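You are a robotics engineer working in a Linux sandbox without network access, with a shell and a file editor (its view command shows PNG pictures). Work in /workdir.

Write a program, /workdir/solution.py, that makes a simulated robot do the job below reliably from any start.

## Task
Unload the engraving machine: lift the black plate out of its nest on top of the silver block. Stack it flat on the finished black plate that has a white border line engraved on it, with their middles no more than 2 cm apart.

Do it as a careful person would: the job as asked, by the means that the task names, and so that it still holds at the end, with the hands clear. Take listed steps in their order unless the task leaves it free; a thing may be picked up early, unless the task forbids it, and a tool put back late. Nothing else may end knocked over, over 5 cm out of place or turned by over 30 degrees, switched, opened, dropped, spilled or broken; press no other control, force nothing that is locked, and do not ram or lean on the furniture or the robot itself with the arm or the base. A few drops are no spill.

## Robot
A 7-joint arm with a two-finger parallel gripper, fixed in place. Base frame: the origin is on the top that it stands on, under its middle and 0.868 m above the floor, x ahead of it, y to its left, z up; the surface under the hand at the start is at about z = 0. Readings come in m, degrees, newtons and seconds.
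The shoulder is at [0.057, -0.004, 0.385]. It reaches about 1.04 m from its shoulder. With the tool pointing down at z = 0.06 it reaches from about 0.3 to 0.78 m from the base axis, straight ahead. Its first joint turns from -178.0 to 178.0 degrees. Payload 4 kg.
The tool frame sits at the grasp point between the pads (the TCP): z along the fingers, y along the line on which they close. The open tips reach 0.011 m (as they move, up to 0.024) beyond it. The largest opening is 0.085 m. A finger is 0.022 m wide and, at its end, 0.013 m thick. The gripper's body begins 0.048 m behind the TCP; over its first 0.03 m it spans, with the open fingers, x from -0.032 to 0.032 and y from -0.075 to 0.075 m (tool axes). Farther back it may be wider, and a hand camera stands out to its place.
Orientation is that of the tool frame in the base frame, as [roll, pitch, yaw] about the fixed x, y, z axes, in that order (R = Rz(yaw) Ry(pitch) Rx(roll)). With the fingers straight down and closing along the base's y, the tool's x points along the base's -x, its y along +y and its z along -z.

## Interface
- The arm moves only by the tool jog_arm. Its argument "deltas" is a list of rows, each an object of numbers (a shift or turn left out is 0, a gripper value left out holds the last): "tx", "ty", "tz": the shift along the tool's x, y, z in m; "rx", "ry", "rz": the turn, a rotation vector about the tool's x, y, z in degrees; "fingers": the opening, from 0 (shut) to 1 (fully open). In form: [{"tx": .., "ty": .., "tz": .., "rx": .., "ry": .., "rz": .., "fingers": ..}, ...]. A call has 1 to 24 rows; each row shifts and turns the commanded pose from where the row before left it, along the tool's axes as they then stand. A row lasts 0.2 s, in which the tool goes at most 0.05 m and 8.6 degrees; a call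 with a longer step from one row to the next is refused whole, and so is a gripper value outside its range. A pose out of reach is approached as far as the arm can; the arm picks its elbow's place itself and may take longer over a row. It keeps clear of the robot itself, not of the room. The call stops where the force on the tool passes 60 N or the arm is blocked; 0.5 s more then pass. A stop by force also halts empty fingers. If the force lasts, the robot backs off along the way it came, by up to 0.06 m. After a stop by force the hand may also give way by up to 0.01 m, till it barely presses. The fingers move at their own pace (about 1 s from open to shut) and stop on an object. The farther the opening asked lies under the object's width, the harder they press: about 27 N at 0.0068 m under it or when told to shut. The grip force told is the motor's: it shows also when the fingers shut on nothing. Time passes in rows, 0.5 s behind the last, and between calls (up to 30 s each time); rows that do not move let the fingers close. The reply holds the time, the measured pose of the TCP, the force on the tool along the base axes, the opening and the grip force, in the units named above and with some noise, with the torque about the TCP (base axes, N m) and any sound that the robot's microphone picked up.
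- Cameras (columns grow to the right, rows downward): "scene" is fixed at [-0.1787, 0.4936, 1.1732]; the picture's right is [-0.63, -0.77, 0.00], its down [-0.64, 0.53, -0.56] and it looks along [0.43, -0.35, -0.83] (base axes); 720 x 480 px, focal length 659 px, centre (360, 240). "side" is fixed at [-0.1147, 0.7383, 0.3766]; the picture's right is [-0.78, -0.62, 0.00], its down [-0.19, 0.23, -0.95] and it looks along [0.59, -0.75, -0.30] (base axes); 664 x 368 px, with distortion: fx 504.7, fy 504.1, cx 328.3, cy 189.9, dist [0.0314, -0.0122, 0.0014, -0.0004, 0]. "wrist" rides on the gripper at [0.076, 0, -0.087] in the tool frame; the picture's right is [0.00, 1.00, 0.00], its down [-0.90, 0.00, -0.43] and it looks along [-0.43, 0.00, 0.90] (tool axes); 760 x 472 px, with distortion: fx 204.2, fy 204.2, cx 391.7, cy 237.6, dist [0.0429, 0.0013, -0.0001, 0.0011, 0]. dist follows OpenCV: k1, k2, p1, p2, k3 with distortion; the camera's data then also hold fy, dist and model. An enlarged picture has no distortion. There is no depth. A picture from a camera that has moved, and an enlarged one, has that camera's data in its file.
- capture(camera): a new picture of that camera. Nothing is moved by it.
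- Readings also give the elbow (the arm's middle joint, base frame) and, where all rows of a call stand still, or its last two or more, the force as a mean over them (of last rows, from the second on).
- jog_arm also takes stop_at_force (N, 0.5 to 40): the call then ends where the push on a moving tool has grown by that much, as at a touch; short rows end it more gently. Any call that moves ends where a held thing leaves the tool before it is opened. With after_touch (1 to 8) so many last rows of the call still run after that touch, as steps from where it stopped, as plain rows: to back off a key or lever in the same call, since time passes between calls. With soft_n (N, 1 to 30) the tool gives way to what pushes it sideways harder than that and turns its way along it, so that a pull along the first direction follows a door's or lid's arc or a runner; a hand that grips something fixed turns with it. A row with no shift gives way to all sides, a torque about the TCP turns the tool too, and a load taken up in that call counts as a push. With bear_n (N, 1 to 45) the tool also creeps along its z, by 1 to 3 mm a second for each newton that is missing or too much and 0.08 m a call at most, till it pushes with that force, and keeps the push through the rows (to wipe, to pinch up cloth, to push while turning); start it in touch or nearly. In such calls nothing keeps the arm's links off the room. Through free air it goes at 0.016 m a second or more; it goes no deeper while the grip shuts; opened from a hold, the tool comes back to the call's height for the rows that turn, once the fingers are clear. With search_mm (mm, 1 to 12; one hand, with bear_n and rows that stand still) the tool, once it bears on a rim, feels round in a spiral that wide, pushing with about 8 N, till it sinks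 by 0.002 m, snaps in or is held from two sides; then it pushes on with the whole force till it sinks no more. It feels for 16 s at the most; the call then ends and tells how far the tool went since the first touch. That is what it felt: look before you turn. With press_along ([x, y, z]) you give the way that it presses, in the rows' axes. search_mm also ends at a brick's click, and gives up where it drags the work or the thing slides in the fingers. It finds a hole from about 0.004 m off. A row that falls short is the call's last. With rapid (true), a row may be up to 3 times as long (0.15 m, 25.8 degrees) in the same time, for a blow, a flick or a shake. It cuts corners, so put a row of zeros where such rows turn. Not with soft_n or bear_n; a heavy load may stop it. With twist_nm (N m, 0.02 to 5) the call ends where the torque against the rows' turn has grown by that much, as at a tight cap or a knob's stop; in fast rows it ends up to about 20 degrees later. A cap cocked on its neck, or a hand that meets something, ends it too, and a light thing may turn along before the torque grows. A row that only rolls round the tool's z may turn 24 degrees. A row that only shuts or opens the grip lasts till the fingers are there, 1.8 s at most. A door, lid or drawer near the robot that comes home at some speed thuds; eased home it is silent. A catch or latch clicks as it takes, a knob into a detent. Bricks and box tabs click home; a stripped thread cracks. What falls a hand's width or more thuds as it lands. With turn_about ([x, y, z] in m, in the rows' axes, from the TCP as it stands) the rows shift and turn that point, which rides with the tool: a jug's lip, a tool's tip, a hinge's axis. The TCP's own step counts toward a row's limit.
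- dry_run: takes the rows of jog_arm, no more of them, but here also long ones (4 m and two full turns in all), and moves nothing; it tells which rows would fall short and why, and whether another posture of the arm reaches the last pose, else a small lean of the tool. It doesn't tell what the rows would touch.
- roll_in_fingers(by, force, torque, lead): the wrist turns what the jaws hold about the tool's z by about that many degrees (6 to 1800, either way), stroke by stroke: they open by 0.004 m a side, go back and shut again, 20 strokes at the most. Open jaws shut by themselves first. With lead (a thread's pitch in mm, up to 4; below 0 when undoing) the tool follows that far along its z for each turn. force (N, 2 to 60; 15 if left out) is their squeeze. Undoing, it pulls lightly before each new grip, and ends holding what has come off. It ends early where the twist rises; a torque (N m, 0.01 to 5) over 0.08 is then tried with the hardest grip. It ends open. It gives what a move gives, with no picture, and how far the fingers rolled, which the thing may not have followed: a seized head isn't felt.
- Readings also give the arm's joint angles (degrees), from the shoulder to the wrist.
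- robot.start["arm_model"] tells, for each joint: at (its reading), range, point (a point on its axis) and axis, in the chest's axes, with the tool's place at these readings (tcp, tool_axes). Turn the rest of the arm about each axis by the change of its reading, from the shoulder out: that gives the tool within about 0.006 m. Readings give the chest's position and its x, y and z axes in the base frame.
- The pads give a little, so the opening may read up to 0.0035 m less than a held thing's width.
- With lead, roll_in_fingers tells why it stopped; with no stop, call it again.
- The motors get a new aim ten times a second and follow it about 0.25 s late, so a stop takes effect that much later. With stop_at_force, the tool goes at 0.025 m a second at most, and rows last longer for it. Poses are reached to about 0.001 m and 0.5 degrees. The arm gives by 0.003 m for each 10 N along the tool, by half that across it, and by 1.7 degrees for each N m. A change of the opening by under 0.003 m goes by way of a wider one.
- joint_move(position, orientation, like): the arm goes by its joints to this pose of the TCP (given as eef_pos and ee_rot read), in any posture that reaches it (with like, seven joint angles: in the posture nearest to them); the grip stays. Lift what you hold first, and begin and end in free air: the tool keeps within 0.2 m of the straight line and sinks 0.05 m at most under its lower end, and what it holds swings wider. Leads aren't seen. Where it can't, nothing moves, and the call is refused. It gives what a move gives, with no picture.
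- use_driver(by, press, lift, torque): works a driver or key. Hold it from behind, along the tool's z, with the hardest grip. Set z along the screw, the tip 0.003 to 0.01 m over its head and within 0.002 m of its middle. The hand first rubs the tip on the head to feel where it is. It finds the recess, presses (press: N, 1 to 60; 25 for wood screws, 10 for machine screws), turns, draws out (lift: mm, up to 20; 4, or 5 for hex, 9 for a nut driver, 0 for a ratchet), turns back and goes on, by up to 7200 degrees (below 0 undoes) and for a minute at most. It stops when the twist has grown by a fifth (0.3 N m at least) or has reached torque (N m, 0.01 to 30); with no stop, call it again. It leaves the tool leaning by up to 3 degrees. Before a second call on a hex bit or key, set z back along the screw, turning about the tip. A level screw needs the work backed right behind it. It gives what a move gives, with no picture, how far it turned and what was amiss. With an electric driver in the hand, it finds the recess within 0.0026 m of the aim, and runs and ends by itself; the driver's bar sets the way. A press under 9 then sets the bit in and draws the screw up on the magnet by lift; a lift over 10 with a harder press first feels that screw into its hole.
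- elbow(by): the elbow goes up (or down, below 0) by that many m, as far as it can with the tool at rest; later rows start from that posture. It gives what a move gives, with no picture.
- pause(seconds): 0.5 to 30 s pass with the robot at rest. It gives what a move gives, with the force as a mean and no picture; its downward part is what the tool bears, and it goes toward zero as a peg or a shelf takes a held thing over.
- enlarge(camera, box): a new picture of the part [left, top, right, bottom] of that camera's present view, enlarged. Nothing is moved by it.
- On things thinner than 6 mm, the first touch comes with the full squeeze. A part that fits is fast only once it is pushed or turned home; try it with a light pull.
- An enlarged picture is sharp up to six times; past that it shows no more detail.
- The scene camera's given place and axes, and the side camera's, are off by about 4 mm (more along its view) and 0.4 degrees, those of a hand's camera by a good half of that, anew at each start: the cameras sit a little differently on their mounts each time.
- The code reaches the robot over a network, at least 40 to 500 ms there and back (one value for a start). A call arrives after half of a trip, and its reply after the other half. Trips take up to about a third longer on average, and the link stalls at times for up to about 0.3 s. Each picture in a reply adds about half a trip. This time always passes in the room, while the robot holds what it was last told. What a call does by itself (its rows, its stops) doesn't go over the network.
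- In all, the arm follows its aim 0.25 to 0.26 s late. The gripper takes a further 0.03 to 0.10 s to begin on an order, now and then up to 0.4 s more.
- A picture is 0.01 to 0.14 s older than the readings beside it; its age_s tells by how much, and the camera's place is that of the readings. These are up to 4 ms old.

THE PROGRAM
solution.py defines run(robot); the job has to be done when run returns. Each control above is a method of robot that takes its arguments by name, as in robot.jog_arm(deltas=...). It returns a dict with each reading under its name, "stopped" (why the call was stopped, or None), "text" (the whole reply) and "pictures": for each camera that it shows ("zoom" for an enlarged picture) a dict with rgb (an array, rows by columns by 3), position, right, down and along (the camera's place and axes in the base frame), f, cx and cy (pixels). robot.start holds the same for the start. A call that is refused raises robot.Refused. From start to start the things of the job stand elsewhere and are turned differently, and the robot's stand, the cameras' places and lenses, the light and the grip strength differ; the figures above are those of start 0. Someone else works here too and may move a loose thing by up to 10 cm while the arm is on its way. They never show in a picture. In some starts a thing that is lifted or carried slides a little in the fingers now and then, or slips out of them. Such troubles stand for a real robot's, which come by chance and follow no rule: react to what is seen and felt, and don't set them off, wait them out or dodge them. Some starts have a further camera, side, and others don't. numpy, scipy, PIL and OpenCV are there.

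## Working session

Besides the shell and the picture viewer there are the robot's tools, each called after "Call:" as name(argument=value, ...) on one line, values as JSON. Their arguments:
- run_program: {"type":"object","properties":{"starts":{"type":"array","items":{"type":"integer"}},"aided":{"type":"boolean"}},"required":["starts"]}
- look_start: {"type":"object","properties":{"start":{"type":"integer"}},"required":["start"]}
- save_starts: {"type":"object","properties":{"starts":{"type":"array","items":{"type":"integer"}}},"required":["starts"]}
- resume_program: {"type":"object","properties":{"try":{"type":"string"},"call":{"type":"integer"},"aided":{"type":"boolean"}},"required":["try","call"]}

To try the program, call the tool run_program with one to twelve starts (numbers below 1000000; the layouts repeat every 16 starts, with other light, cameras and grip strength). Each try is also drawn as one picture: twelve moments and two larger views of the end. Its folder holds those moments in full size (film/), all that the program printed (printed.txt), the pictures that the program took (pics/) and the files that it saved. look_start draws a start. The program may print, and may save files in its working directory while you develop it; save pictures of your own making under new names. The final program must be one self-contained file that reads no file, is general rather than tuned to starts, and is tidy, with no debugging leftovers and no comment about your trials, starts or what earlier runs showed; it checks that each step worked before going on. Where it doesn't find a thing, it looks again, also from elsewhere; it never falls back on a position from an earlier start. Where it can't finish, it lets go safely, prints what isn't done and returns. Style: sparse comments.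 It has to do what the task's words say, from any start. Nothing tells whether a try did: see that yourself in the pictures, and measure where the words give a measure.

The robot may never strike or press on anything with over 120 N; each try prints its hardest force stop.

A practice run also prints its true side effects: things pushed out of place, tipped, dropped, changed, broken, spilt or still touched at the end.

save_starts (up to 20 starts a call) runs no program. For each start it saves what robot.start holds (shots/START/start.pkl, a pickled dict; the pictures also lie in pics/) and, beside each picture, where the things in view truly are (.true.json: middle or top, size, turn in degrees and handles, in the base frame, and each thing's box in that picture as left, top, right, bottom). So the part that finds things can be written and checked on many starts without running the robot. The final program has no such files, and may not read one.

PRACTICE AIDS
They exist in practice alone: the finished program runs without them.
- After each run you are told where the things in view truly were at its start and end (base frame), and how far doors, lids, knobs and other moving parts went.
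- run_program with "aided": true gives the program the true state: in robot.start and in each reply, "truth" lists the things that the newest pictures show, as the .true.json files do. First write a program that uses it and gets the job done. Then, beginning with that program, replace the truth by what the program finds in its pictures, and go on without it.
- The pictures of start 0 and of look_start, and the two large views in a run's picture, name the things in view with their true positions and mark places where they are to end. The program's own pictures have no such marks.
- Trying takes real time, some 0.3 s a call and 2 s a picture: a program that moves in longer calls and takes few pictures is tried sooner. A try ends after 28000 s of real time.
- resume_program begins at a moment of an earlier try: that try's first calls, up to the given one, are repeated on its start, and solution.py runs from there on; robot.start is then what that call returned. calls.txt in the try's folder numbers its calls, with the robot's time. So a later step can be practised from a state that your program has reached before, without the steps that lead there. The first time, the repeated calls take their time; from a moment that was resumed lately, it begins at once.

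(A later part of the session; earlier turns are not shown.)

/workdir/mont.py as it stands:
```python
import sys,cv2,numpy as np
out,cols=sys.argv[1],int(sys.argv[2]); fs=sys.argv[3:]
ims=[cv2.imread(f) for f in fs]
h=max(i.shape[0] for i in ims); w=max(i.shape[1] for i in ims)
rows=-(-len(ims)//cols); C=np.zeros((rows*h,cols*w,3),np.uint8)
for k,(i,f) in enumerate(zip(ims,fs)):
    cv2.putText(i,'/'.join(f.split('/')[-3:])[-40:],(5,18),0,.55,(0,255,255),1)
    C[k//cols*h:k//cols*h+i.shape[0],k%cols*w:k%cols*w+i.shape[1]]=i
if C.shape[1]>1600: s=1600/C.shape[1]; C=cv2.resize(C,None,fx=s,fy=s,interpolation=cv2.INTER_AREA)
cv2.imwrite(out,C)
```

View /workdir/runs/022_start203/film.png

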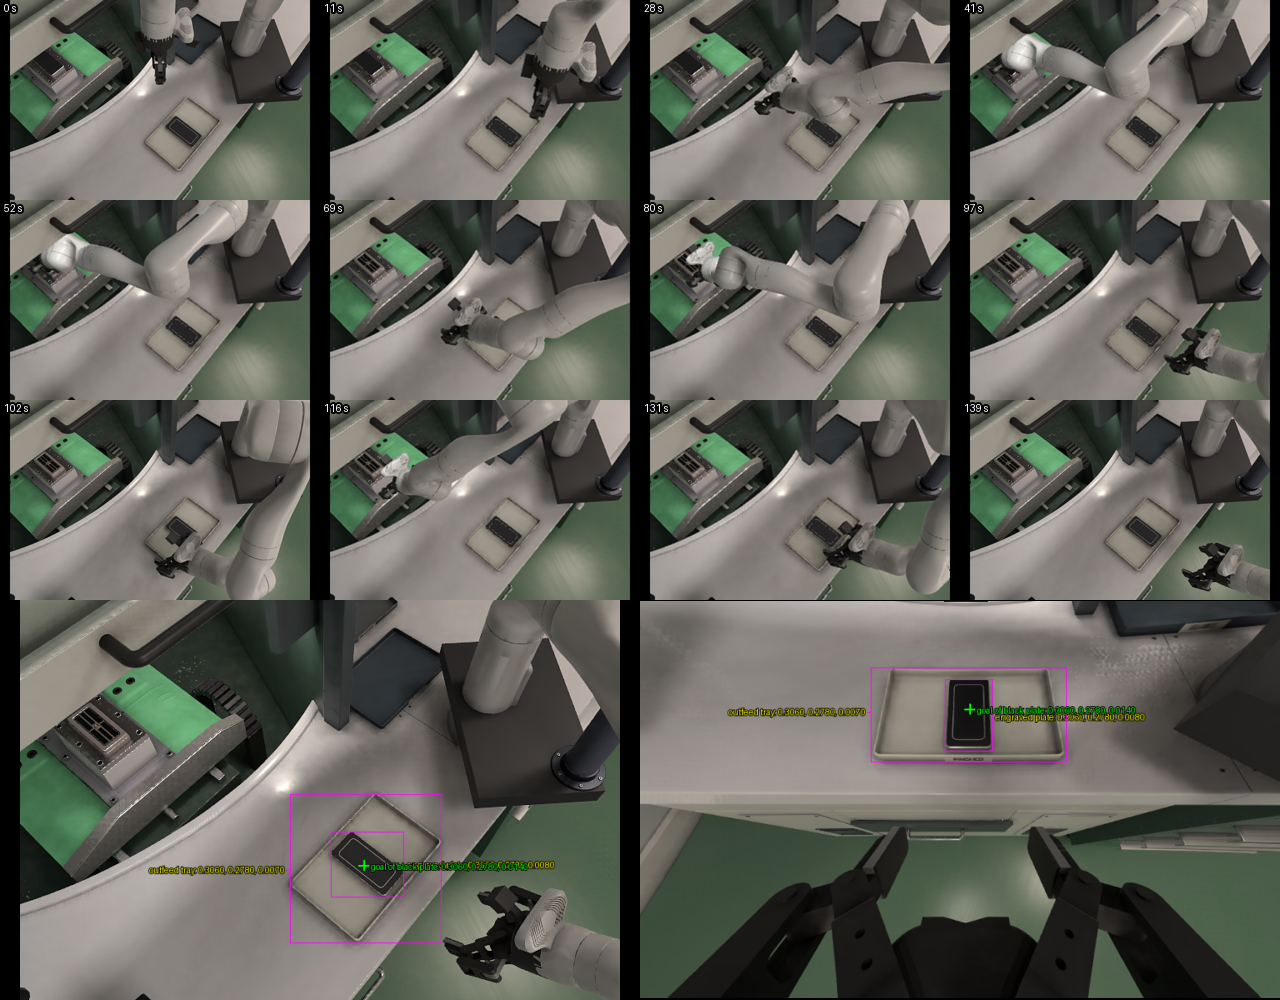

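```bash
cd /workdir; cut -c1-220 runs/022_start203/calls.txt | sed -n 25,62p; ls runs/022_start203/pics | grep png | tr '\n' ' '
```

```text
25 47.8 s jog_arm
26 48.6 s jog_arm
27 50.0 s jog_arm
28 51.6 s jog_arm
29 51.7 s capture
30 51.8 s enlarge
31 55.0 s jog_arm
32 56.1 s pause
33 57.5 s jog_arm
34 59.6 s joint_move
35 61.5 s joint_move
36 63.2 s joint_move
37 64.7 s joint_move
38 64.8 s capture
39 65.2 s enlarge
40 65.4 s enlarge
41 65.7 s enlarge
42 66.0 s enlarge
43 66.3 s enlarge
44 67.9 s jog_arm
45 69.2 s joint_move
46 70.9 s joint_move
47 72.8 s joint_move
48 74.4 s joint_move
49 75.9 s joint_move
50 77.5 s joint_move
51 77.6 s capture
52 78.0 s enlarge
53 78.3 s enlarge
54 78.6 s enlarge
55 78.9 s enlarge
56 79.2 s enlarge
57 79.5 s capture
58 80.3 s enlarge
59 80.5 s enlarge
60 82.3 s joint_move
61 83.7 s joint_move
62 85.8 s joint_move
000_scene.png 000_side.png 000_wrist.png 001_scene.png 002_zoom.png 003_wrist.png 004_zoom.png 022_wrist.png 023_zoom.png 024_wrist.png 025_zoom.png 037_wrist.png 038_zoom.png 048_wrist.png 049_zoom.png 050_zoom.png 051_zoom.png 052_zoom.png 053_zoom.png 063_wrist.png 064_zoom.png 065_zoom.png 066_zoom.png 067_zoom.png 068_zoom.png 069_wrist.png 071_zoom.png 072_zoom.png 084_wrist.png 085_zoom.png 086_zoom.png 087_zoom.png 089_zoom.png 090_zoom.png 094_wrist.png 095_zoom.png 096_zoom.png 097_zoom.png 098_zoom.png 100_zoom.png 101_scene.png 102_zoom.png 103_zoom.png 104_zoom.png 105_zoom.png 106_zoom.png 107_side.png 108_zoom.png 109_zoom.png 110_zoom.png 111_zoom.png 112_zoom.png 122_wrist.png 123_zoom.png 124_zoom.png 125_zoom.png 126_zoom.png 127_zoom.png 128_scene.png 129_zoom.png 130_zoom.png 131_zoom.png 132_zoom.png 133_zoom.png 134_side.png 135_zoom.png 136_zoom.png 137_zoom.png 138_zoom.png 139_zoom.png 140_wrist.png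 141_zoom.png 153_wrist.png 154_zoom.png 155_zoom.png 156_zoom.png 157_zoom.png 158_zoom.png 159_scene.png 160_zoom.png 161_zoom.png 162_zoom.png 163_zoom.png 164_zoom.png 165_side.png 166_zoom.png 167_zoom.png 168_zoom.png 169_zoom.png 170_zoom.png 
```

```bash
cd /workdir; d=runs/022_start203/pics; python mont.py m203.png 2 $d/037_wrist.png $d/048_wrist.png $d/063_wrist.png $d/094_wrist.png $d/101_scene.png $d/107_side.png; cat runs/022_start203/calls.txt | sed -n 1,34p | tr '\n' ';'; cat runs/022_start200/calls.txt | tr '\n' ';' | cut -c1-2600
```

```text
1 0.1 s capture;2 2.3 s enlarge;3 2.7 s capture;4 3.8 s enlarge;5 10.5 s joint_move;6 13.4 s joint_move;7 16.2 s joint_move;8 19.1 s joint_move;9 22.0 s joint_move;10 24.9 s joint_move;11 25.7 s jog_arm;12 27.8 s joint_move;13 29.5 s joint_move;14 31.2 s joint_move;15 32.7 s joint_move;16 34.2 s joint_move;17 34.3 s capture;18 34.8 s enlarge;19 35.0 s capture;20 35.2 s enlarge;21 36.9 s joint_move;22 38.8 s joint_move;23 40.8 s jog_arm;24 46.0 s jog_arm;25 47.8 s jog_arm;26 48.6 s jog_arm;27 50.0 s jog_arm;28 51.6 s jog_arm;29 51.7 s capture;30 51.8 s enlarge;31 55.0 s jog_arm;32 56.1 s pause;33 57.5 s jog_arm;34 59.6 s joint_move;1 0.1 s capture;2 2.6 s enlarge;3 3.1 s enlarge;4 3.7 s capture;5 4.9 s enlarge;6 9.9 s joint_move;7 12.6 s joint_move;8 15.3 s joint_move;9 17.9 s joint_move;10 20.6 s joint_move;11 23.3 s joint_move;12 24.2 s jog_arm;13 25.7 s joint_move;14 27.0 s joint_move;15 28.3 s joint_move;16 29.6 s joint_move;17 30.9 s joint_move;18 31.2 s capture;19 31.9 s enlarge;20 32.4 s capture;21 32.8 s enlarge;22 34.5 s joint_move;23 35.9 s joint_move;24 37.9 s jog_arm;25 43.7 s jog_arm;26 44.8 s jog_arm;27 45.8 s jog_arm;28 47.6 s jog_arm;29 49.3 s jog_arm;30 49.6 s capture;31 50.0 s enlarge;32 52.5 s jog_arm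;33 53.7 s pause;34 55.3 s jog_arm;35 57.0 s jog_arm;36 58.1 s joint_move;37 58.4 s capture;38 59.1 s enlarge;39 59.5 s enlarge;40 60.0 s enlarge;41 60.5 s enlarge;42 60.9 s enlarge;43 61.5 s capture;44 62.4 s enlarge;45 62.9 s enlarge;46 64.3 s joint_move;47 64.6 s capture;48 65.0 s enlarge;49 66.4 s joint_move;50 67.7 s joint_move;51 69.6 s jog_arm;52 75.5 s jog_arm;53 76.6 s jog_arm;54 77.5 s jog_arm;55 79.0 s jog_arm;56 80.8 s jog_arm;57 82.0 s pause;58 83.5 s jog_arm;59 85.4 s jog_arm;60 86.6 s joint_move;61 87.8 s joint_move;62 88.0 s capture;63 88.7 s enlarge;64 89.2 s enlarge;65 89.7 s enlarge;66 90.2 s enlarge;67 90.8 s enlarge;68 91.3 s capture;69 92.2 s enlarge;70 92.7 s enlarge;71 94.1 s joint_move;72 94.4 s capture;73 94.8 s enlarge;74 96.3 s joint_move;75 97.6 s joint_move;76 99.5 s jog_arm;77 105.4 s jog_arm;78 106.5 s jog_arm;79 107.5 s jog_arm;80 109.0 s jog_arm;81 110.6 s jog_arm;82 110.8 s capture;83 111.1 s enlarge;84 114.5 s jog_arm;85 116.1 s joint_move;86 117.5 s joint_move;87 119.0 s joint_move;88 120.2 s joint_move;89 120.5 s capture;90 121.2 s enlarge;91 123.4 s joint_move;92 125.1 s joint_move;93 125.3 s capture;94 125.7 s enlarge;95 127.6 s jog_arm;96 128.6 s jog_arm;97 132.7 s jog_arm;98 133.6 s jog_arm;99 134.9 s jog_arm;100 136.5 s jog_arm;101 137.5 s jog_arm;102 139.1 s joint_move;103 140.7 s joint_move;104 140.9 s capture;105 141.5 s enlarge;106 141.9 s capture;107 142.3 s enlarge;108 142.8 s capture;109 143.4 s enlarge;110 143.9 s enlarge;111 144.3 s enlarge;112 144.8 s enlarge;113 145.4 s enlarge;
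```

View /workdir/m203.png

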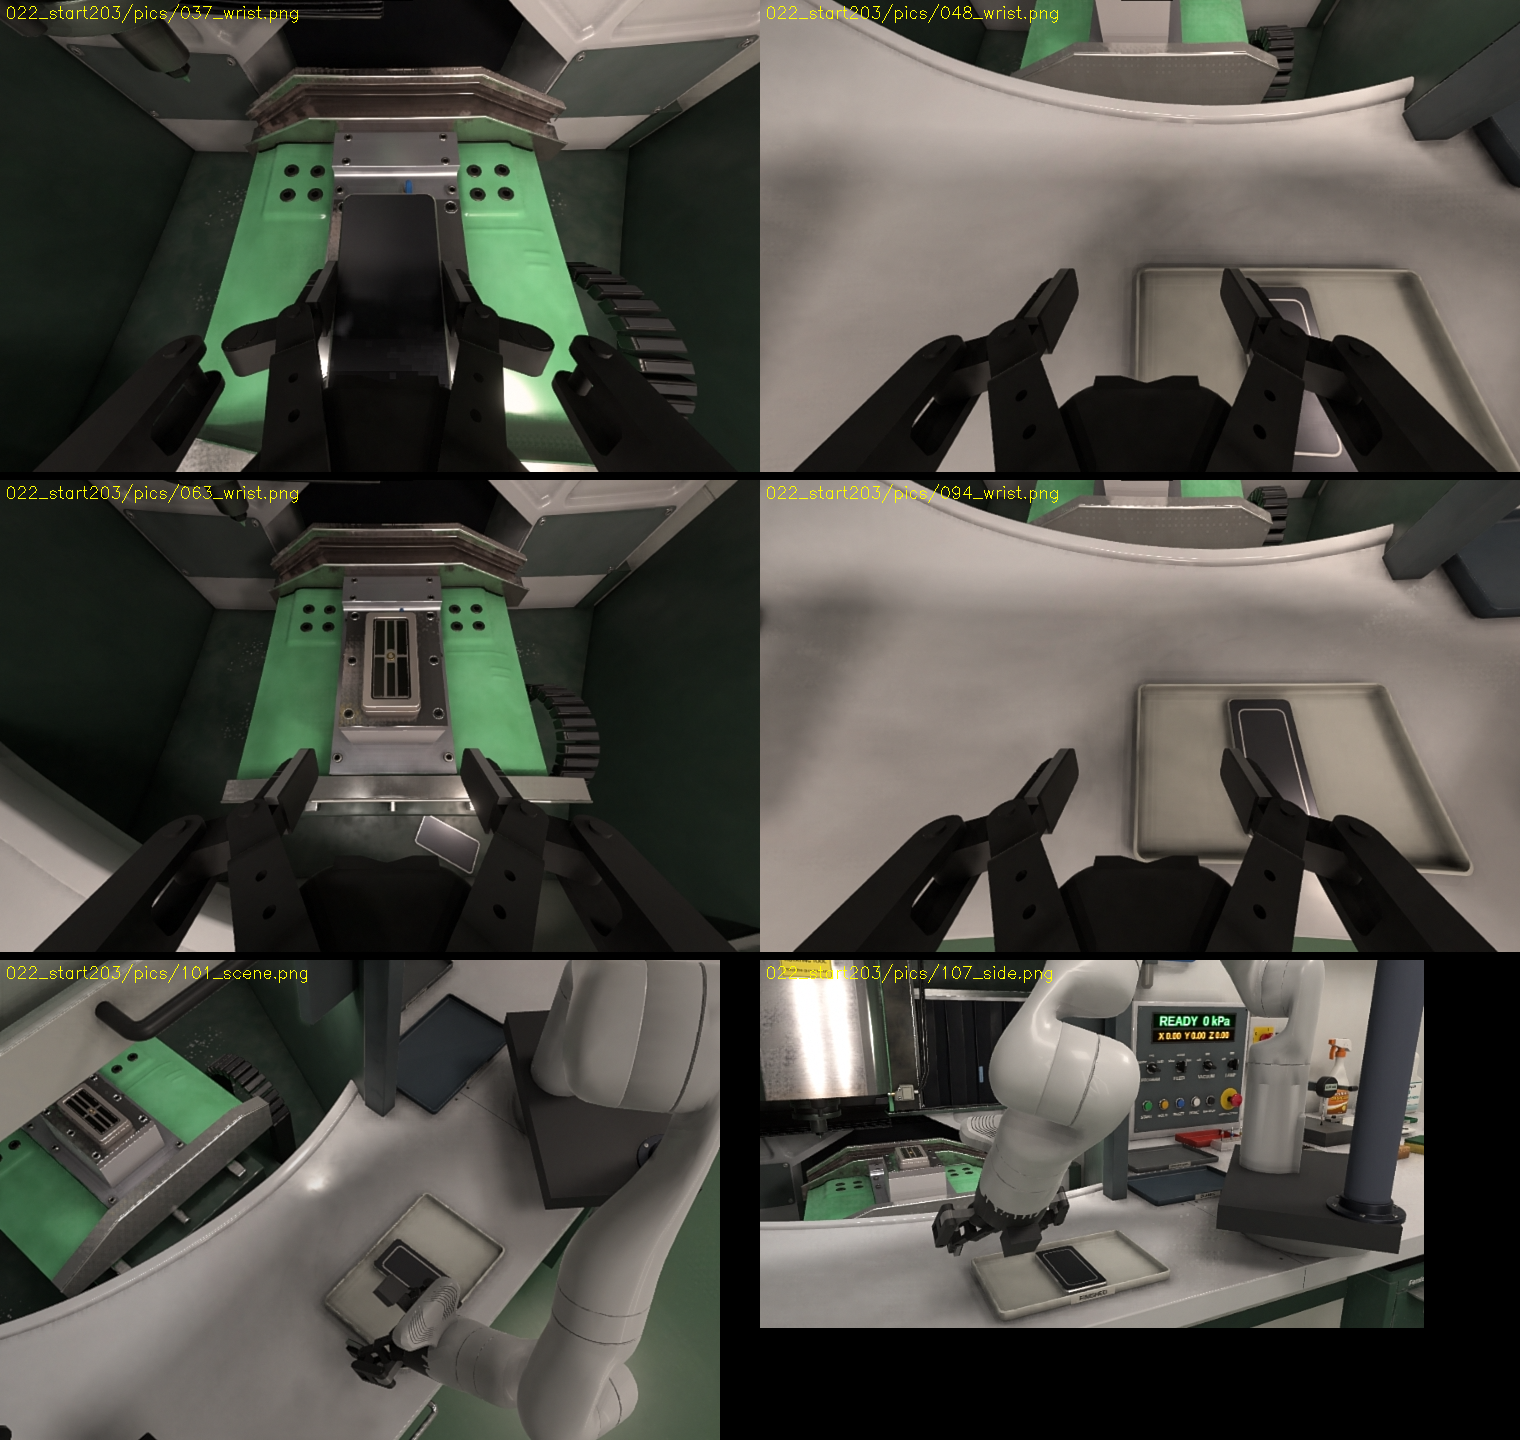

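Call:
run_program(starts=[3012,3013,3014,3015,3016,3017,3018,3019,3020,3021,3022,3023])

```text
start 3012: the program ran to its end; ended at 82 s after 60 calls; force stops 0; side effects: none; picture: runs/023_start3012/film.png
truly, at the start (base frame, m): black plate middle [0.79, -0.017, 0.053], turned -135.0 degrees; engraved plate middle [0.304, 0.276, 0.008], turned -135.0 degrees; pendant handwheel middle [0.602, 0.578, 0.197], turned to -0.0 degrees (shut 0.0, open 360.0); outfeed tray middle [0.304, 0.276, 0.007], turned -135.0 degrees; handwheel pendant middle [0.595, 0.582, 0.154], turned -139.0 degrees; sliding guard middle [0.635, 0.275, 0.679], slid to 0.45 (shut 0.0, open 0.45); axis knob middle [0.583, 0.61, 0.162], turned to -0.0 degrees (shut 0.0, open -135.0); step knob middle [0.561, 0.629, 0.133], turned to -0.0 degrees (shut 0.0, open -90.0)
truly, at the end (base frame, m): black plate middle [0.304, 0.278, 0.015], turned -135.0 degrees; engraved plate middle [0.304, 0.276, 0.008], turned -135.0 degrees; outfeed tray middle [0.304, 0.276, 0.007], turned -135.0 degrees; handwheel pendant middle [0.595, 0.582, 0.154], turned -139.0 degrees; axis knob middle [0.583, 0.61, 0.162], turned to -0.0 degrees (shut 0.0, open -135.0)
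truly, parts that move: pendant handwheel turns from 0 (shut) to 360 (open) degrees: -0 at the start, -0 to -0 on the way, -0 at the end; sliding guard slides from 0 (shut) to 450 (open) mm: 450 at the start, 450 to 450 on the way, 450 at the end; axis knob turns from 0 (shut) to -135 (open) degrees: -0 at the start, -0 to -0 on the way, -0 at the end; step knob turns from 0 (shut) to -90 (open) degrees: -0 at the start, -0 to -0 on the way, -0 at the end; machine table slides from 0 (shut) to 228 (open) mm: 0 at the start, 0 to 0 on the way, 0 at the end; spindle head slides from 0 (shut) to 60 (open) mm: -0 at the start, -0 to -0 on the way, -0 at the end; spindle nose turns from 0 (shut) to 360 (open) degrees: 0 at the start, 0 to 0 on the way, 0 at the end
Done: the plate lies on the finished plate.

start 3013: the program ran to its end; ended at 78 s after 61 calls; force stops 0; side effects: none; picture: runs/023_start3013/film.png
truly, at the start (base frame, m): black plate middle [0.79, -0.017, 0.053], turned -135.0 degrees; engraved plate middle [0.245, 0.25, 0.008], turned -135.0 degrees; outfeed tray middle [0.245, 0.25, 0.007], turned -135.0 degrees
truly, at the end (base frame, m): black plate middle [0.244, 0.251, 0.015], turned -135.0 degrees; engraved plate middle [0.244, 0.25, 0.008], turned -135.0 degrees; outfeed tray middle [0.245, 0.25, 0.007], turned -135.0 degrees
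truly, parts that move: pendant handwheel turns from 0 (shut) to 360 (open) degrees: -0 at the start, -0 to -0 on the way, -0 at the end; machine table slides from 0 (shut) to 228 (open) mm: 0 at the start, 0 to 0 on the way, 0 at the end; spindle nose turns from 0 (shut) to 360 (open) degrees: 0 at the start, 0 to 0 on the way, 0 at the end; spindle head slides from 0 (shut) to 60 (open) mm: -0 at the start, -0 to -0 on the way, -0 at the end
Done: the plate lies on the finished plate.

start 3014: the program ran to its end; ended at 122 s after 97 calls; force stops 0; side effects: none; picture: runs/023_start3014/film.png
truly, at the start (base frame, m): black plate middle [0.826, 0.018, 0.053], turned -135.0 degrees; engraved plate middle [0.321, 0.245, 0.008], turned -135.0 degrees; infeed tray middle [0.229, -0.172, 0.007], turned -135.0 degrees; program dial middle [0.401, -0.471, 0.205], turned to 0.0 degrees (shut 0.0, open -120.0); buffer tray middle [0.314, -0.356, 0.007], turned -135.0 degrees; start button middle [0.412, -0.468, 0.1], slid to -0.0 (shut 0.0, open 0.004); feed dial middle [0.333, -0.538, 0.205], turned to -60.0 degrees (shut 0.0, open -120.0); hold button middle [0.373, -0.507, 0.1], slid to -0.0 (shut 0.0, open 0.004); reset button middle [0.334, -0.546, 0.1], slid to -0.0 (shut 0.0, open 0.004)
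truly, at the end (base frame, m): black plate middle [0.32, 0.242, 0.015], turned -135.0 degrees; engraved plate middle [0.321, 0.245, 0.008], turned -135.0 degrees; outfeed tray middle [0.321, 0.245, 0.007], turned -135.0 degrees
truly, parts that move: program dial turns from 0 (shut) to -120 (open) degrees: 0 at the start, 0 to 0 on the way, 0 at the end; start button slides from 0 (shut) to 4 (open) mm: -0 at the start, -0 to -0 on the way, -0 at the end; feed dial turns from 0 (shut) to -120 (open) degrees: -60 at the start, -60 to -60 on the way, -60 at the end; hold button slides from 0 (shut) to 4 (open) mm: -0 at the start, -0 to -0 on the way, -0 at the end; reset button slides from 0 (shut) to 4 (open) mm: -0 at the start, -0 to -0 on the way, -0 at the end; pendant handwheel turns from 0 (shut) to 360 (open) degrees: -0 at the start, -0 to -0 on the way, -0 at the end; axis knob turns from 0 (shut) to -135 (open) degrees: -0 at the start, -0 to -0 on the way, -0 at the end; step knob turns from 0 (shut) to -90 (open) degrees: -0 at the start, -0 to -0 on the way, -0 at the end
Trying again: the plate slipped in the fingers
Done: the plate lies on the finished plate.

start 3015: the program ran to its end; ended at 201 s after 149 calls; force stops 0; side effects: plate tipped; plate was dropped, not set down; picture: runs/023_start3015/film.png
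truly, at the start (base frame, m): black plate middle [0.861, 0.053, 0.053], turned -135.0 degrees; engraved plate middle [0.297, 0.339, 0.008], turned -135.0 degrees; infeed tray middle [0.205, -0.078, 0.007], turned -135.0 degrees; buffer tray middle [0.29, -0.262, 0.007], turned -135.0 degrees; program dial middle [0.436, -0.436, 0.205], turned to 0.0 degrees (shut 0.0, open -120.0); start button middle [0.447, -0.433, 0.1], slid to -0.0 (shut 0.0, open 0.004)
truly, at the end (base frame, m): engraved plate middle [0.297, 0.339, 0.008], turned -135.0 degrees; outfeed tray middle [0.297, 0.339, 0.007], turned -135.0 degrees
truly, parts that move: program dial turns from 0 (shut) to -120 (open) degrees: 0 at the start, 0 to 0 on the way, 0 at the end; start button slides from 0 (shut) to 4 (open) mm: -0 at the start, -0 to -0 on the way, -0 at the end; feed dial turns from 0 (shut) to -120 (open) degrees: -60 at the start, -60 to -60 on the way, -60 at the end; vacuum switch turns from 0 (shut) to -60 (open) degrees: 0 at the start, 0 to 0 on the way, 0 at the end; pendant handwheel turns from 0 (shut) to 360 (open) degrees: -0 at the start, -0 to -0 on the way, -0 at the end; axis knob turns from 0 (shut) to -135 (open) degrees: -0 at the start, -0 to -0 on the way, -0 at the end; step knob turns from 0 (shut) to -90 (open) degrees: -0 at the start, -0 to -0 on the way, -0 at the end; machine table slides from 0 (shut) to 228 (open) mm: 0 at the start, 0 to 0 on the way, 0 at the end
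Trying again: the plate slipped in the fingers
Not done: the plate is not stacked on the finished plate, because the blank plate is not to be seen anywhere within reach.

start 3016: the program ran to its end; ended at 86 s after 61 calls; force stops 0; side effects: none; picture: runs/023_start3016/film.png
truly, at the start (base frame, m): black plate middle [0.861, 0.124, 0.053], turned -135.0 degrees; engraved plate middle [0.355, 0.397, 0.008], turned -135.0 degrees; infeed tray middle [0.263, -0.02, 0.007], turned -135.0 degrees; buffer tray middle [0.348, -0.204, 0.007], turned -135.0 degrees; program dial middle [0.436, -0.365, 0.205], turned to 0.0 degrees (shut 0.0, open -120.0); start button middle [0.447, -0.362, 0.1], slid to -0.0 (shut 0.0, open 0.004); feed dial middle [0.369, -0.432, 0.205], turned to -60.0 degrees (shut 0.0, open -120.0); hold button middle [0.408, -0.401, 0.1], slid to -0.0 (shut 0.0, open 0.004)
truly, at the end (base frame, m): black plate middle [0.357, 0.4, 0.015], turned -135.0 degrees; engraved plate middle [0.355, 0.397, 0.008], turned -135.0 degrees; outfeed tray middle [0.355, 0.397, 0.007], turned -135.0 degrees
truly, parts that move: program dial turns from 0 (shut) to -120 (open) degrees: 0 at the start, 0 to 0 on the way, 0 at the end; start button slides from 0 (shut) to 4 (open) mm: -0 at the start, -0 to -0 on the way, -0 at the end; feed dial turns from 0 (shut) to -120 (open) degrees: -60 at the start, -60 to -60 on the way, -60 at the end; hold button slides from 0 (shut) to 4 (open) mm: -0 at the start, -0 to -0 on the way, -0 at the end; pendant handwheel turns from 0 (shut) to 360 (open) degrees: -0 at the start, -0 to -0 on the way, -0 at the end; axis knob turns from 0 (shut) to -135 (open) degrees: -0 at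 the start, -0 to -0 on the way, -0 at the end; step knob turns from 0 (shut) to -90 (open) degrees: -0 at the start, -0 to -0 on the way, -0 at the end; machine table slides from 0 (shut) to 228 (open) mm: 0 at the start, 0 to 0 on the way, 0 at the end
Done: the plate lies on the finished plate.

start 3017: the program ran to its end; ended at 95 s after 60 calls; force stops 0; side effects: none; picture: runs/023_start3017/film.png
truly, at the start (base frame, m): black plate middle [0.861, 0.053, 0.053], turned -135.0 degrees; engraved plate middle [0.359, 0.33, 0.008], turned -135.0 degrees; outfeed tray middle [0.359, 0.33, 0.007], turned -135.0 degrees
truly, at the end (base frame, m): black plate middle [0.357, 0.331, 0.015], turned -135.0 degrees; engraved plate middle [0.358, 0.33, 0.008], turned -135.0 degrees; outfeed tray middle [0.358, 0.33, 0.007], turned -135.0 degrees
truly, parts that move: pendant handwheel turns from 0 (shut) to 360 (open) degrees: -0 at the start, -0 to -0 on the way, -0 at the end; axis knob turns from 0 (shut) to -135 (open) degrees: -0 at the start, -0 to -0 on the way, -0 at the end; step knob turns from 0 (shut) to -90 (open) degrees: -0 at the start, -0 to -0 on the way, -0 at the end; machine table slides from 0 (shut) to 228 (open) mm: 0 at the start, 0 to 0 on the way, 0 at the end; spindle head slides from 0 (shut) to 60 (open) mm: -0 at the start, -0 to -0 on the way, -0 at the end; spindle nose turns from 0 (shut) to 360 (open) degrees: 0 at the start, 0 to 0 on the way, 0 at the end
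Done: the plate lies on the finished plate.

start 3018: the program ran to its end; ended at 82 s after 61 calls; force stops 0; side effects: none; picture: runs/023_start3018/film.png
truly, at the start (base frame, m): black plate middle [0.79, -0.017, 0.053], turned -135.0 degrees; engraved plate middle [0.235, 0.26, 0.008], turned -135.0 degrees; outfeed tray middle [0.235, 0.26, 0.007], turned -135.0 degrees; pendant handwheel middle [0.602, 0.578, 0.197], turned to -0.0 degrees (shut 0.0, open 360.0); handwheel pendant middle [0.595, 0.582, 0.154], turned -139.0 degrees; axis knob middle [0.584, 0.61, 0.162], turned to -0.0 degrees (shut 0.0, open -135.0); step knob middle [0.561, 0.629, 0.133], turned to -0.0 degrees (shut 0.0, open -90.0)
truly, at the end (base frame, m): black plate middle [0.234, 0.26, 0.015], turned -135.0 degrees; engraved plate middle [0.235, 0.26, 0.008], turned -135.0 degrees; outfeed tray middle [0.235, 0.26, 0.007], turned -135.0 degrees
truly, parts that move: pendant handwheel turns from 0 (shut) to 360 (open) degrees: -0 at the start, -0 to -0 on the way, -0 at the end; axis knob turns from 0 (shut) to -135 (open) degrees: -0 at the start, -0 to -0 on the way, -0 at the end; step knob turns from 0 (shut) to -90 (open) degrees: -0 at the start, -0 to -0 on the way, -0 at the end; machine table slides from 0 (shut) to 228 (open) mm: 0 at the start, 0 to 0 on the way, -0 at the end; spindle head slides from 0 (shut) to 60 (open) mm: -0 at the start, -0 to -0 on the way, -0 at the end; spindle nose turns from 0 (shut) to 360 (open) degrees: 0 at the start, 0 to 0 on the way, 0 at the end
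Done: the plate lies on the finished plate.

start 3019: the program ran to its end; ended at 89 s after 60 calls; force stops 0; side effects: none; picture: runs/023_start3019/film.png
truly, at the start (base frame, m): black plate middle [0.79, -0.017, 0.053], turned -135.0 degrees; engraved plate middle [0.306, 0.278, 0.008], turned -135.0 degrees; outfeed tray middle [0.306, 0.278, 0.007], turned -135.0 degrees; pendant handwheel middle [0.602, 0.578, 0.197], turned to -0.0 degrees (shut 0.0, open 360.0); handwheel pendant middle [0.595, 0.582, 0.154], turned -139.0 degrees; axis knob middle [0.584, 0.61, 0.162], turned to -0.0 degrees (shut 0.0, open -135.0); step knob middle [0.561, 0.629, 0.133], turned to -0.0 degrees (shut 0.0, open -90.0)
truly, at the end (base frame, m): black plate middle [0.305, 0.277, 0.015], turned -135.0 degrees; engraved plate middle [0.306, 0.278, 0.008], turned -135.0 degrees; outfeed tray middle [0.306, 0.278, 0.007], turned -135.0 degrees; step knob middle [0.561, 0.629, 0.133], turned to -0.0 degrees (shut 0.0, open -90.0); handwheel pendant middle [0.595, 0.582, 0.154], turned -139.0 degrees; axis knob middle [0.584, 0.61, 0.162], turned to -0.0 degrees (shut 0.0, open -135.0)
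truly, parts that move: pendant handwheel turns from 0 (shut) to 360 (open) degrees: -0 at the start, -0 to -0 on the way, -0 at the end; axis knob turns from 0 (shut) to -135 (open) degrees: -0 at the start, -0 to -0 on the way, -0 at the end; step knob turns from 0 (shut) to -90 (open) degrees: -0 at the start, -0 to -0 on the way, -0 at the end; machine table slides from 0 (shut) to 228 (open) mm: 0 at the start, 0 to 0 on the way, 0 at the end; spindle head slides from 0 (shut) to 60 (open) mm: -0 at the start, -0 to -0 on the way, -0 at the end; spindle nose turns from 0 (shut) to 360 (open) degrees: 0 at the start, 0 to 0 on the way, 0 at the end
Done: the plate lies on the finished plate.

start 3020: the program ran to its end; ended at 140 s after 87 calls; force stops 0; side effects: none; picture: runs/023_start3020/film.png
truly, at the start (base frame, m): black plate middle [0.755, -0.053, 0.053], turned -135.0 degrees; engraved plate middle [0.255, 0.227, 0.008], turned -135.0 degrees; pendant handwheel middle [0.566, 0.543, 0.197], turned to -0.0 degrees (shut 0.0, open 360.0); handwheel pendant middle [0.56, 0.546, 0.154], turned -139.0 degrees; axis knob middle [0.548, 0.575, 0.162], turned to -0.0 degrees (shut 0.0, open -135.0); step knob middle [0.525, 0.594, 0.133], turned to -0.0 degrees (shut 0.0, open -90.0); outfeed tray middle [0.255, 0.227, 0.007], turned -135.0 degrees; pendant cord middle [0.744, 0.548, 0.197]; sliding guard middle [0.6, 0.239, 0.679], slid to 0.45 (shut 0.0, open 0.45)
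truly, at the end (base frame, m): black plate middle [0.252, 0.226, 0.015], turned -135.0 degrees; engraved plate middle [0.256, 0.227, 0.008], turned -135.0 degrees; outfeed tray middle [0.255, 0.227, 0.007], turned -135.0 degrees
truly, parts that move: pendant handwheel turns from 0 (shut) to 360 (open) degrees: -0 at the start, -0 to -0 on the way, -0 at the end; axis knob turns from 0 (shut) to -135 (open) degrees: -0 at the start, -0 to -0 on the way, -0 at the end; step knob turns from 0 (shut) to -90 (open) degrees: -0 at the start, -0 to -0 on the way, -0 at the end; sliding guard slides from 0 (shut) to 450 (open) mm: 450 at the start, 450 to 450 on the way, 450 at the end; machine table slides from 0 (shut) to 228 (open) mm: 0 at the start, 0 to 0 on the way, 0 at the end; spindle nose turns from 0 (shut) to 360 (open) degrees: 0 at the start, 0 to 0 on the way, 0 at the end; spindle head slides from 0 (shut) to 60 (open) mm: -0 at the start, -0 to -0 on the way, -0 at the end
Done: the plate lies on the finished plate.

start 3021: the program ran to its end; ended at 79 s after 61 calls; force stops 0; side effects: none; picture: runs/023_start3021/film.png
truly, at the start (base frame, m): black plate middle [0.79, -0.017, 0.053], turned -135.0 degrees; engraved plate middle [0.301, 0.272, 0.008], turned -135.0 degrees; pendant handwheel middle [0.602, 0.578, 0.197], turned to -0.0 degrees (shut 0.0, open 360.0); handwheel pendant middle [0.595, 0.582, 0.154], turned -139.0 degrees; outfeed tray middle [0.301, 0.272, 0.007], turned -135.0 degrees; axis knob middle [0.584, 0.61, 0.162], turned to -0.0 degrees (shut 0.0, open -135.0); step knob middle [0.561, 0.629, 0.133], turned to -0.0 degrees (shut 0.0, open -90.0); sliding guard middle [0.635, 0.274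, 0.679], slid to 0.45 (shut 0.0, open 0.45); pendant cord middle [0.779, 0.583, 0.197]
truly, at the end (base frame, m): black plate middle [0.302, 0.27, 0.015], turned -135.0 degrees; engraved plate middle [0.3, 0.272, 0.008], turned -135.0 degrees; outfeed tray middle [0.301, 0.272, 0.007], turned -135.0 degrees; step knob middle [0.561, 0.629, 0.133], turned to -0.0 degrees (shut 0.0, open -90.0); handwheel pendant middle [0.595, 0.582, 0.154], turned -139.0 degrees
truly, parts that move: pendant handwheel turns from 0 (shut) to 360 (open) degrees: -0 at the start, -0 to -0 on the way, -0 at the end; axis knob turns from 0 (shut) to -135 (open) degrees: -0 at the start, -0 to -0 on the way, -0 at the end; step knob turns from 0 (shut) to -90 (open) degrees: -0 at the start, -0 to -0 on the way, -0 at the end; sliding guard slides from 0 (shut) to 450 (open) mm: 450 at the start, 450 to 450 on the way, 450 at the end; machine table slides from 0 (shut) to 228 (open) mm: 0 at the start, 0 to 0 on the way, 0 at the end; spindle nose turns from 0 (shut) to 360 (open) degrees: 0 at the start, 0 to 0 on the way, 0 at the end; spindle head slides from 0 (shut) to 60 (open) mm: -0 at the start, -0 to -0 on the way, -0 at the end
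Done: the plate lies on the finished plate.

start 3022: the program ran to its end; ended at 82 s after 67 calls; force stops 0; side effects: none; picture: runs/023_start3022/film.png
truly, at the start (base frame, m): black plate middle [0.755, -0.053, 0.053], turned -135.0 degrees; engraved plate middle [0.255, 0.227, 0.008], turned -135.0 degrees; outfeed tray middle [0.255, 0.227, 0.007], turned -135.0 degrees; pendant handwheel middle [0.566, 0.543, 0.197], turned to -0.0 degrees (shut 0.0, open 360.0); handwheel pendant middle [0.56, 0.546, 0.154], turned -139.0 degrees; axis knob middle [0.548, 0.575, 0.162], turned to -0.0 degrees (shut 0.0, open -135.0); step knob middle [0.526, 0.594, 0.133], turned to -0.0 degrees (shut 0.0, open -90.0); sliding guard middle [0.6, 0.239, 0.679], slid to 0.45 (shut 0.0, open 0.45); pendant cord middle [0.744, 0.548, 0.197]
truly, at the end (base frame, m): black plate middle [0.254, 0.226, 0.015], turned -135.0 degrees; engraved plate middle [0.254, 0.226, 0.008], turned -135.0 degrees; outfeed tray middle [0.255, 0.227, 0.007], turned -135.0 degrees
truly, parts that move: pendant handwheel turns from 0 (shut) to 360 (open) degrees: -0 at the start, -0 to -0 on the way, -0 at the end; axis knob turns from 0 (shut) to -135 (open) degrees: -0 at the start, -0 to -0 on the way, -0 at the end; step knob turns from 0 (shut) to -90 (open) degrees: -0 at the start, -0 to -0 on the way, -0 at the end; sliding guard slides from 0 (shut) to 450 (open) mm: 450 at the start, 450 to 450 on the way, 450 at the end; machine table slides from 0 (shut) to 228 (open) mm: 0 at the start, 0 to 0 on the way, 0 at the end; spindle head slides from 0 (shut) to 60 (open) mm: -0 at the start, -0 to -0 on the way, -0 at the end; spindle nose turns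 from 0 (shut) to 360 (open) degrees: 0 at the start, 0 to 0 on the way, 0 at the end
Done: the plate lies on the finished plate.

start 3023: the program ran to its end; ended at 89 s after 60 calls; force stops 0; side effects: none; picture: runs/023_start3023/film.png
truly, at the start (base frame, m): black plate middle [0.79, -0.017, 0.053], turned -135.0 degrees; engraved plate middle [0.3, 0.272, 0.008], turned -135.0 degrees; outfeed tray middle [0.3, 0.272, 0.007], turned -135.0 degrees; pendant handwheel middle [0.602, 0.578, 0.197], turned to -0.0 degrees (shut 0.0, open 360.0); handwheel pendant middle [0.595, 0.582, 0.154], turned -139.0 degrees; axis knob middle [0.583, 0.61, 0.162], turned to -0.0 degrees (shut 0.0, open -135.0); step knob middle [0.561, 0.629, 0.133], turned to -0.0 degrees (shut 0.0, open -90.0)
truly, at the end (base frame, m): black plate middle [0.301, 0.274, 0.015], turned -136.0 degrees; engraved plate middle [0.3, 0.272, 0.008], turned -135.0 degrees; outfeed tray middle [0.3, 0.272, 0.007], turned -135.0 degrees; step knob middle [0.561, 0.629, 0.133], turned to -0.0 degrees (shut 0.0, open -90.0); handwheel pendant middle [0.595, 0.582, 0.154], turned -139.0 degrees
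truly, parts that move: pendant handwheel turns from 0 (shut) to 360 (open) degrees: -0 at the start, -0 to -0 on the way, -0 at the end; axis knob turns from 0 (shut) to -135 (open) degrees: -0 at the start, -0 to -0 on the way, -0 at the end; step knob turns from 0 (shut) to -90 (open) degrees: -0 at the start, -0 to -0 on the way, -0 at the end; machine table slides from 0 (shut) to 228 (open) mm: 0 at the start, 0 to 0 on the way, 0 at the end; spindle nose turns from 0 (shut) to 360 (open) degrees: 0 at the start, 0 to 0 on the way, 0 at the end; spindle head slides from 0 (shut) to 60 (open) mm: -0 at the start, -0 to -0 on the way, -0 at the end
Done: the plate lies on the finished plate.
```

```bash
cd /workdir; for s in 3014 3015 3020; do echo $s; cat runs/023_start$s/calls.txt | sed 's/ s / /; s/joint_move/JM/; s/jog_arm/jog/; s/capture/cap/; s/enlarge/enl/' | tr '\n' ';' | cut -c1-1150; echo; ls runs/023_start$s/pics | grep 'wrist.png' | tr '\n' ' '; echo; done; d=runs/023_start3015/pics; python mont.py m3015.png 2 $(ls $d/*wrist.png | sed -n 5,10p)
```

```text
3014
1 0.1 cap;2 2.0 enl;3 2.4 cap;4 3.3 enl;5 22.4 JM;6 24.8 JM;7 26.1 JM;8 27.4 JM;9 30.4 JM;10 32.3 JM;11 33.1 jog;12 34.5 JM;13 36.0 JM;14 37.5 JM;15 38.8 JM;16 40.3 JM;17 40.4 cap;18 40.8 enl;19 41.1 cap;20 41.3 enl;21 42.7 JM;22 44.1 JM;23 45.9 jog;24 51.0 jog;25 51.8 jog;26 52.6 jog;27 54.0 jog;28 55.8 jog;29 55.9 cap;30 56.0 enl;31 58.6 jog;32 59.7 pause;33 61.1 jog;34 62.7 jog;35 63.8 JM;36 63.9 cap;37 64.3 enl;38 64.6 enl;39 64.9 enl;40 65.2 enl;41 65.5 enl;42 65.8 cap;43 66.5 enl;44 67.7 JM;45 68.8 JM;46 68.9 cap;47 69.1 enl;48 70.5 JM;49 72.4 JM;50 74.2 jog;51 78.7 jog;52 79.7 jog;53 81.0 jog;54 86.4 jog;55 86.5 cap;56 86.7 enl;57 90.2 jog;58 91.4 JM;59 92.7 JM;60 93.9 JM;61 94.0 cap;62 94.5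 enl;63 94.7 enl;64 95.1 enl;65 95.3 enl;66 95.6 enl;67 95.9 cap;68 96.4 enl;69 96.7 enl;70 96.9 enl;71 98.0 JM;72 98.1 cap;73 98.6 enl;74 100.4 JM;75 102.2 JM;76 102.3 cap;77 102.4 enl;78 104.2 jog;79 105.0 jog;80 106.1 jog;81 106.9 jog;82 108.1 jog;83 109.7 jog;84 110.5 jog;85 114.5 JM;86 117.5 JM;87 119.5 JM;88 119.6 cap;89 120.1 enl;90 120.3 cap;91 120.5 enl;92 120.7 cap;93 121.1 enl;94 121.4 enl;95 121.6 enl;96 121.9 enl;97 122.1 enl;

000_wrist.png 003_wrist.png 021_wrist.png 023_wrist.png 035_wrist.png 044_wrist.png 050_wrist.png 055_wrist.png 067_wrist.png 074_wrist.png 085_wrist.png 090_wrist.png 104_wrist.png 106_wrist.png 108_wrist.png 
3015
1 0.2 cap;2 2.4 enl;3 3.1 enl;4 4.0 cap;5 5.4 enl;6 14.8 JM;7 18.0 JM;8 21.4 JM;9 24.2 JM;10 27.8 JM;11 30.9 JM;12 32.0 jog;13 33.9 JM;14 35.5 JM;15 37.4 JM;16 38.9 JM;17 41.2 JM;18 41.7 cap;19 42.6 enl;20 43.4 cap;21 44.0 enl;22 46.0 JM;23 47.6 JM;24 50.5 jog;25 56.3 jog;26 57.6 jog;27 58.7 jog;28 60.5 jog;29 62.5 jog;30 63.0 cap;31 63.6 enl;32 67.9 jog;33 69.4 pause;34 71.1 jog;35 73.2 JM;36 75.1 JM;37 76.6 JM;38 77.0 cap;39 78.0 enl;40 78.7 enl;41 80.7 jog;42 82.4 JM;43 83.9 JM;44 85.6 JM;45 87.2 JM;46 88.8 JM;47 90.2 JM;48 90.6 cap;49 91.5 enl;50 92.3 enl;51 93.1 enl;52 93.8 enl;53 94.6 enl;54 95.4 cap;55 96.6 enl;56 97.3 enl;57 99.9 JM;58 101.8 JM;59 103.5 JM;60 105.5 JM;61 107.3 JM;62 109.1 JM;63 110.7 JM;64 112.2 JM;65 113.8 JM;66 115.3 JM;67 115.7 cap;68 116.6 enl;69 117.4 enl;70 118.2 enl;71 118.9 enl;72 119.7 enl;73 121.5 JM;74 122.8 JM;75 125.0 JM;76 126.4 JM;77 126.8 cap;78 127.7 enl;79 128.4 enl;80 129.2 enl;81 130.0 enl;82 130.8 enl;83 131.7 cap;84 132.6 enl;85 133.4 enl;86 134.2 enl;87 135.0 enl;88 135.8 enl;89 136.6 cap;90 137.5 enl;91 138.3 enl;92 139.1 enl;93 139.9 enl;94 142.7 jog;95 144.5 JM;96 146.7 JM;97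 148.4 

000_wrist.png 004_wrist.png 024_wrist.png 026_wrist.png 039_wrist.png 049_wrist.png 061_wrist.png 068_wrist.png 084_wrist.png 096_wrist.png 122_wrist.png 142_wrist.png 157_wrist.png 
3020
1 0.2 cap;2 2.6 enl;3 3.3 enl;4 4.2 enl;5 5.0 enl;6 5.7 cap;7 8.2 enl;8 8.9 enl;9 9.7 enl;10 10.4 enl;11 11.1 cap;12 13.6 enl;13 14.4 enl;14 15.1 enl;15 15.9 enl;16 18.4 jog;17 21.5 jog;18 22.0 cap;19 24.3 enl;20 25.1 enl;21 25.9 enl;22 26.5 enl;23 27.3 cap;24 29.6 enl;25 30.3 enl;26 31.0 enl;27 31.7 enl;28 32.5 cap;29 35.2 enl;30 36.0 cap;31 37.7 enl;32 44.9 JM;33 48.2 JM;34 51.5 JM;35 54.7 JM;36 58.0 JM;37 61.1 JM;38 63.2 jog;39 65.8 JM;40 68.1 JM;41 70.4 JM;42 72.6 JM;43 74.3 JM;44 74.7 cap;45 75.6 enl;46 76.3 cap;47 76.9 enl;48 78.9 JM;49 80.5 JM;50 82.6 jog;51 88.3 jog;52 89.7 jog;53 90.8 jog;54 92.5 jog;55 94.5 jog;56 94.9 cap;57 95.5 enl;58 99.5 jog;59 102.5 JM;60 105.5 JM;61 107.6 JM;62 109.4 JM;63 109.8 cap;64 110.7 enl;65 112.8 JM;66 114.4 JM;67 114.8 cap;68 115.5 enl;69 117.7 jog;70 118.9 jog;71 123.1 jog;72 124.2 jog;73 125.7 jog;74 127.5 jog;75 128.7 jog;76 130.8 JM;77 132.4 JM;78 132.8 cap;79 133.6 enl;80 134.4 cap;81 135.1 enl;82 135.8 cap;83 136.6 enl;84 137.3 enl;85 138.0 enl;86 138.8 enl;87 139.6 enl;

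000_wrist.png 012_wrist.png 032_wrist.png 035_wrist.png 054_wrist.png 056_wrist.png 070_wrist.png 079_wrist.png 083_wrist.png 097_wrist.png 099_wrist.png 101_wrist.png 
```

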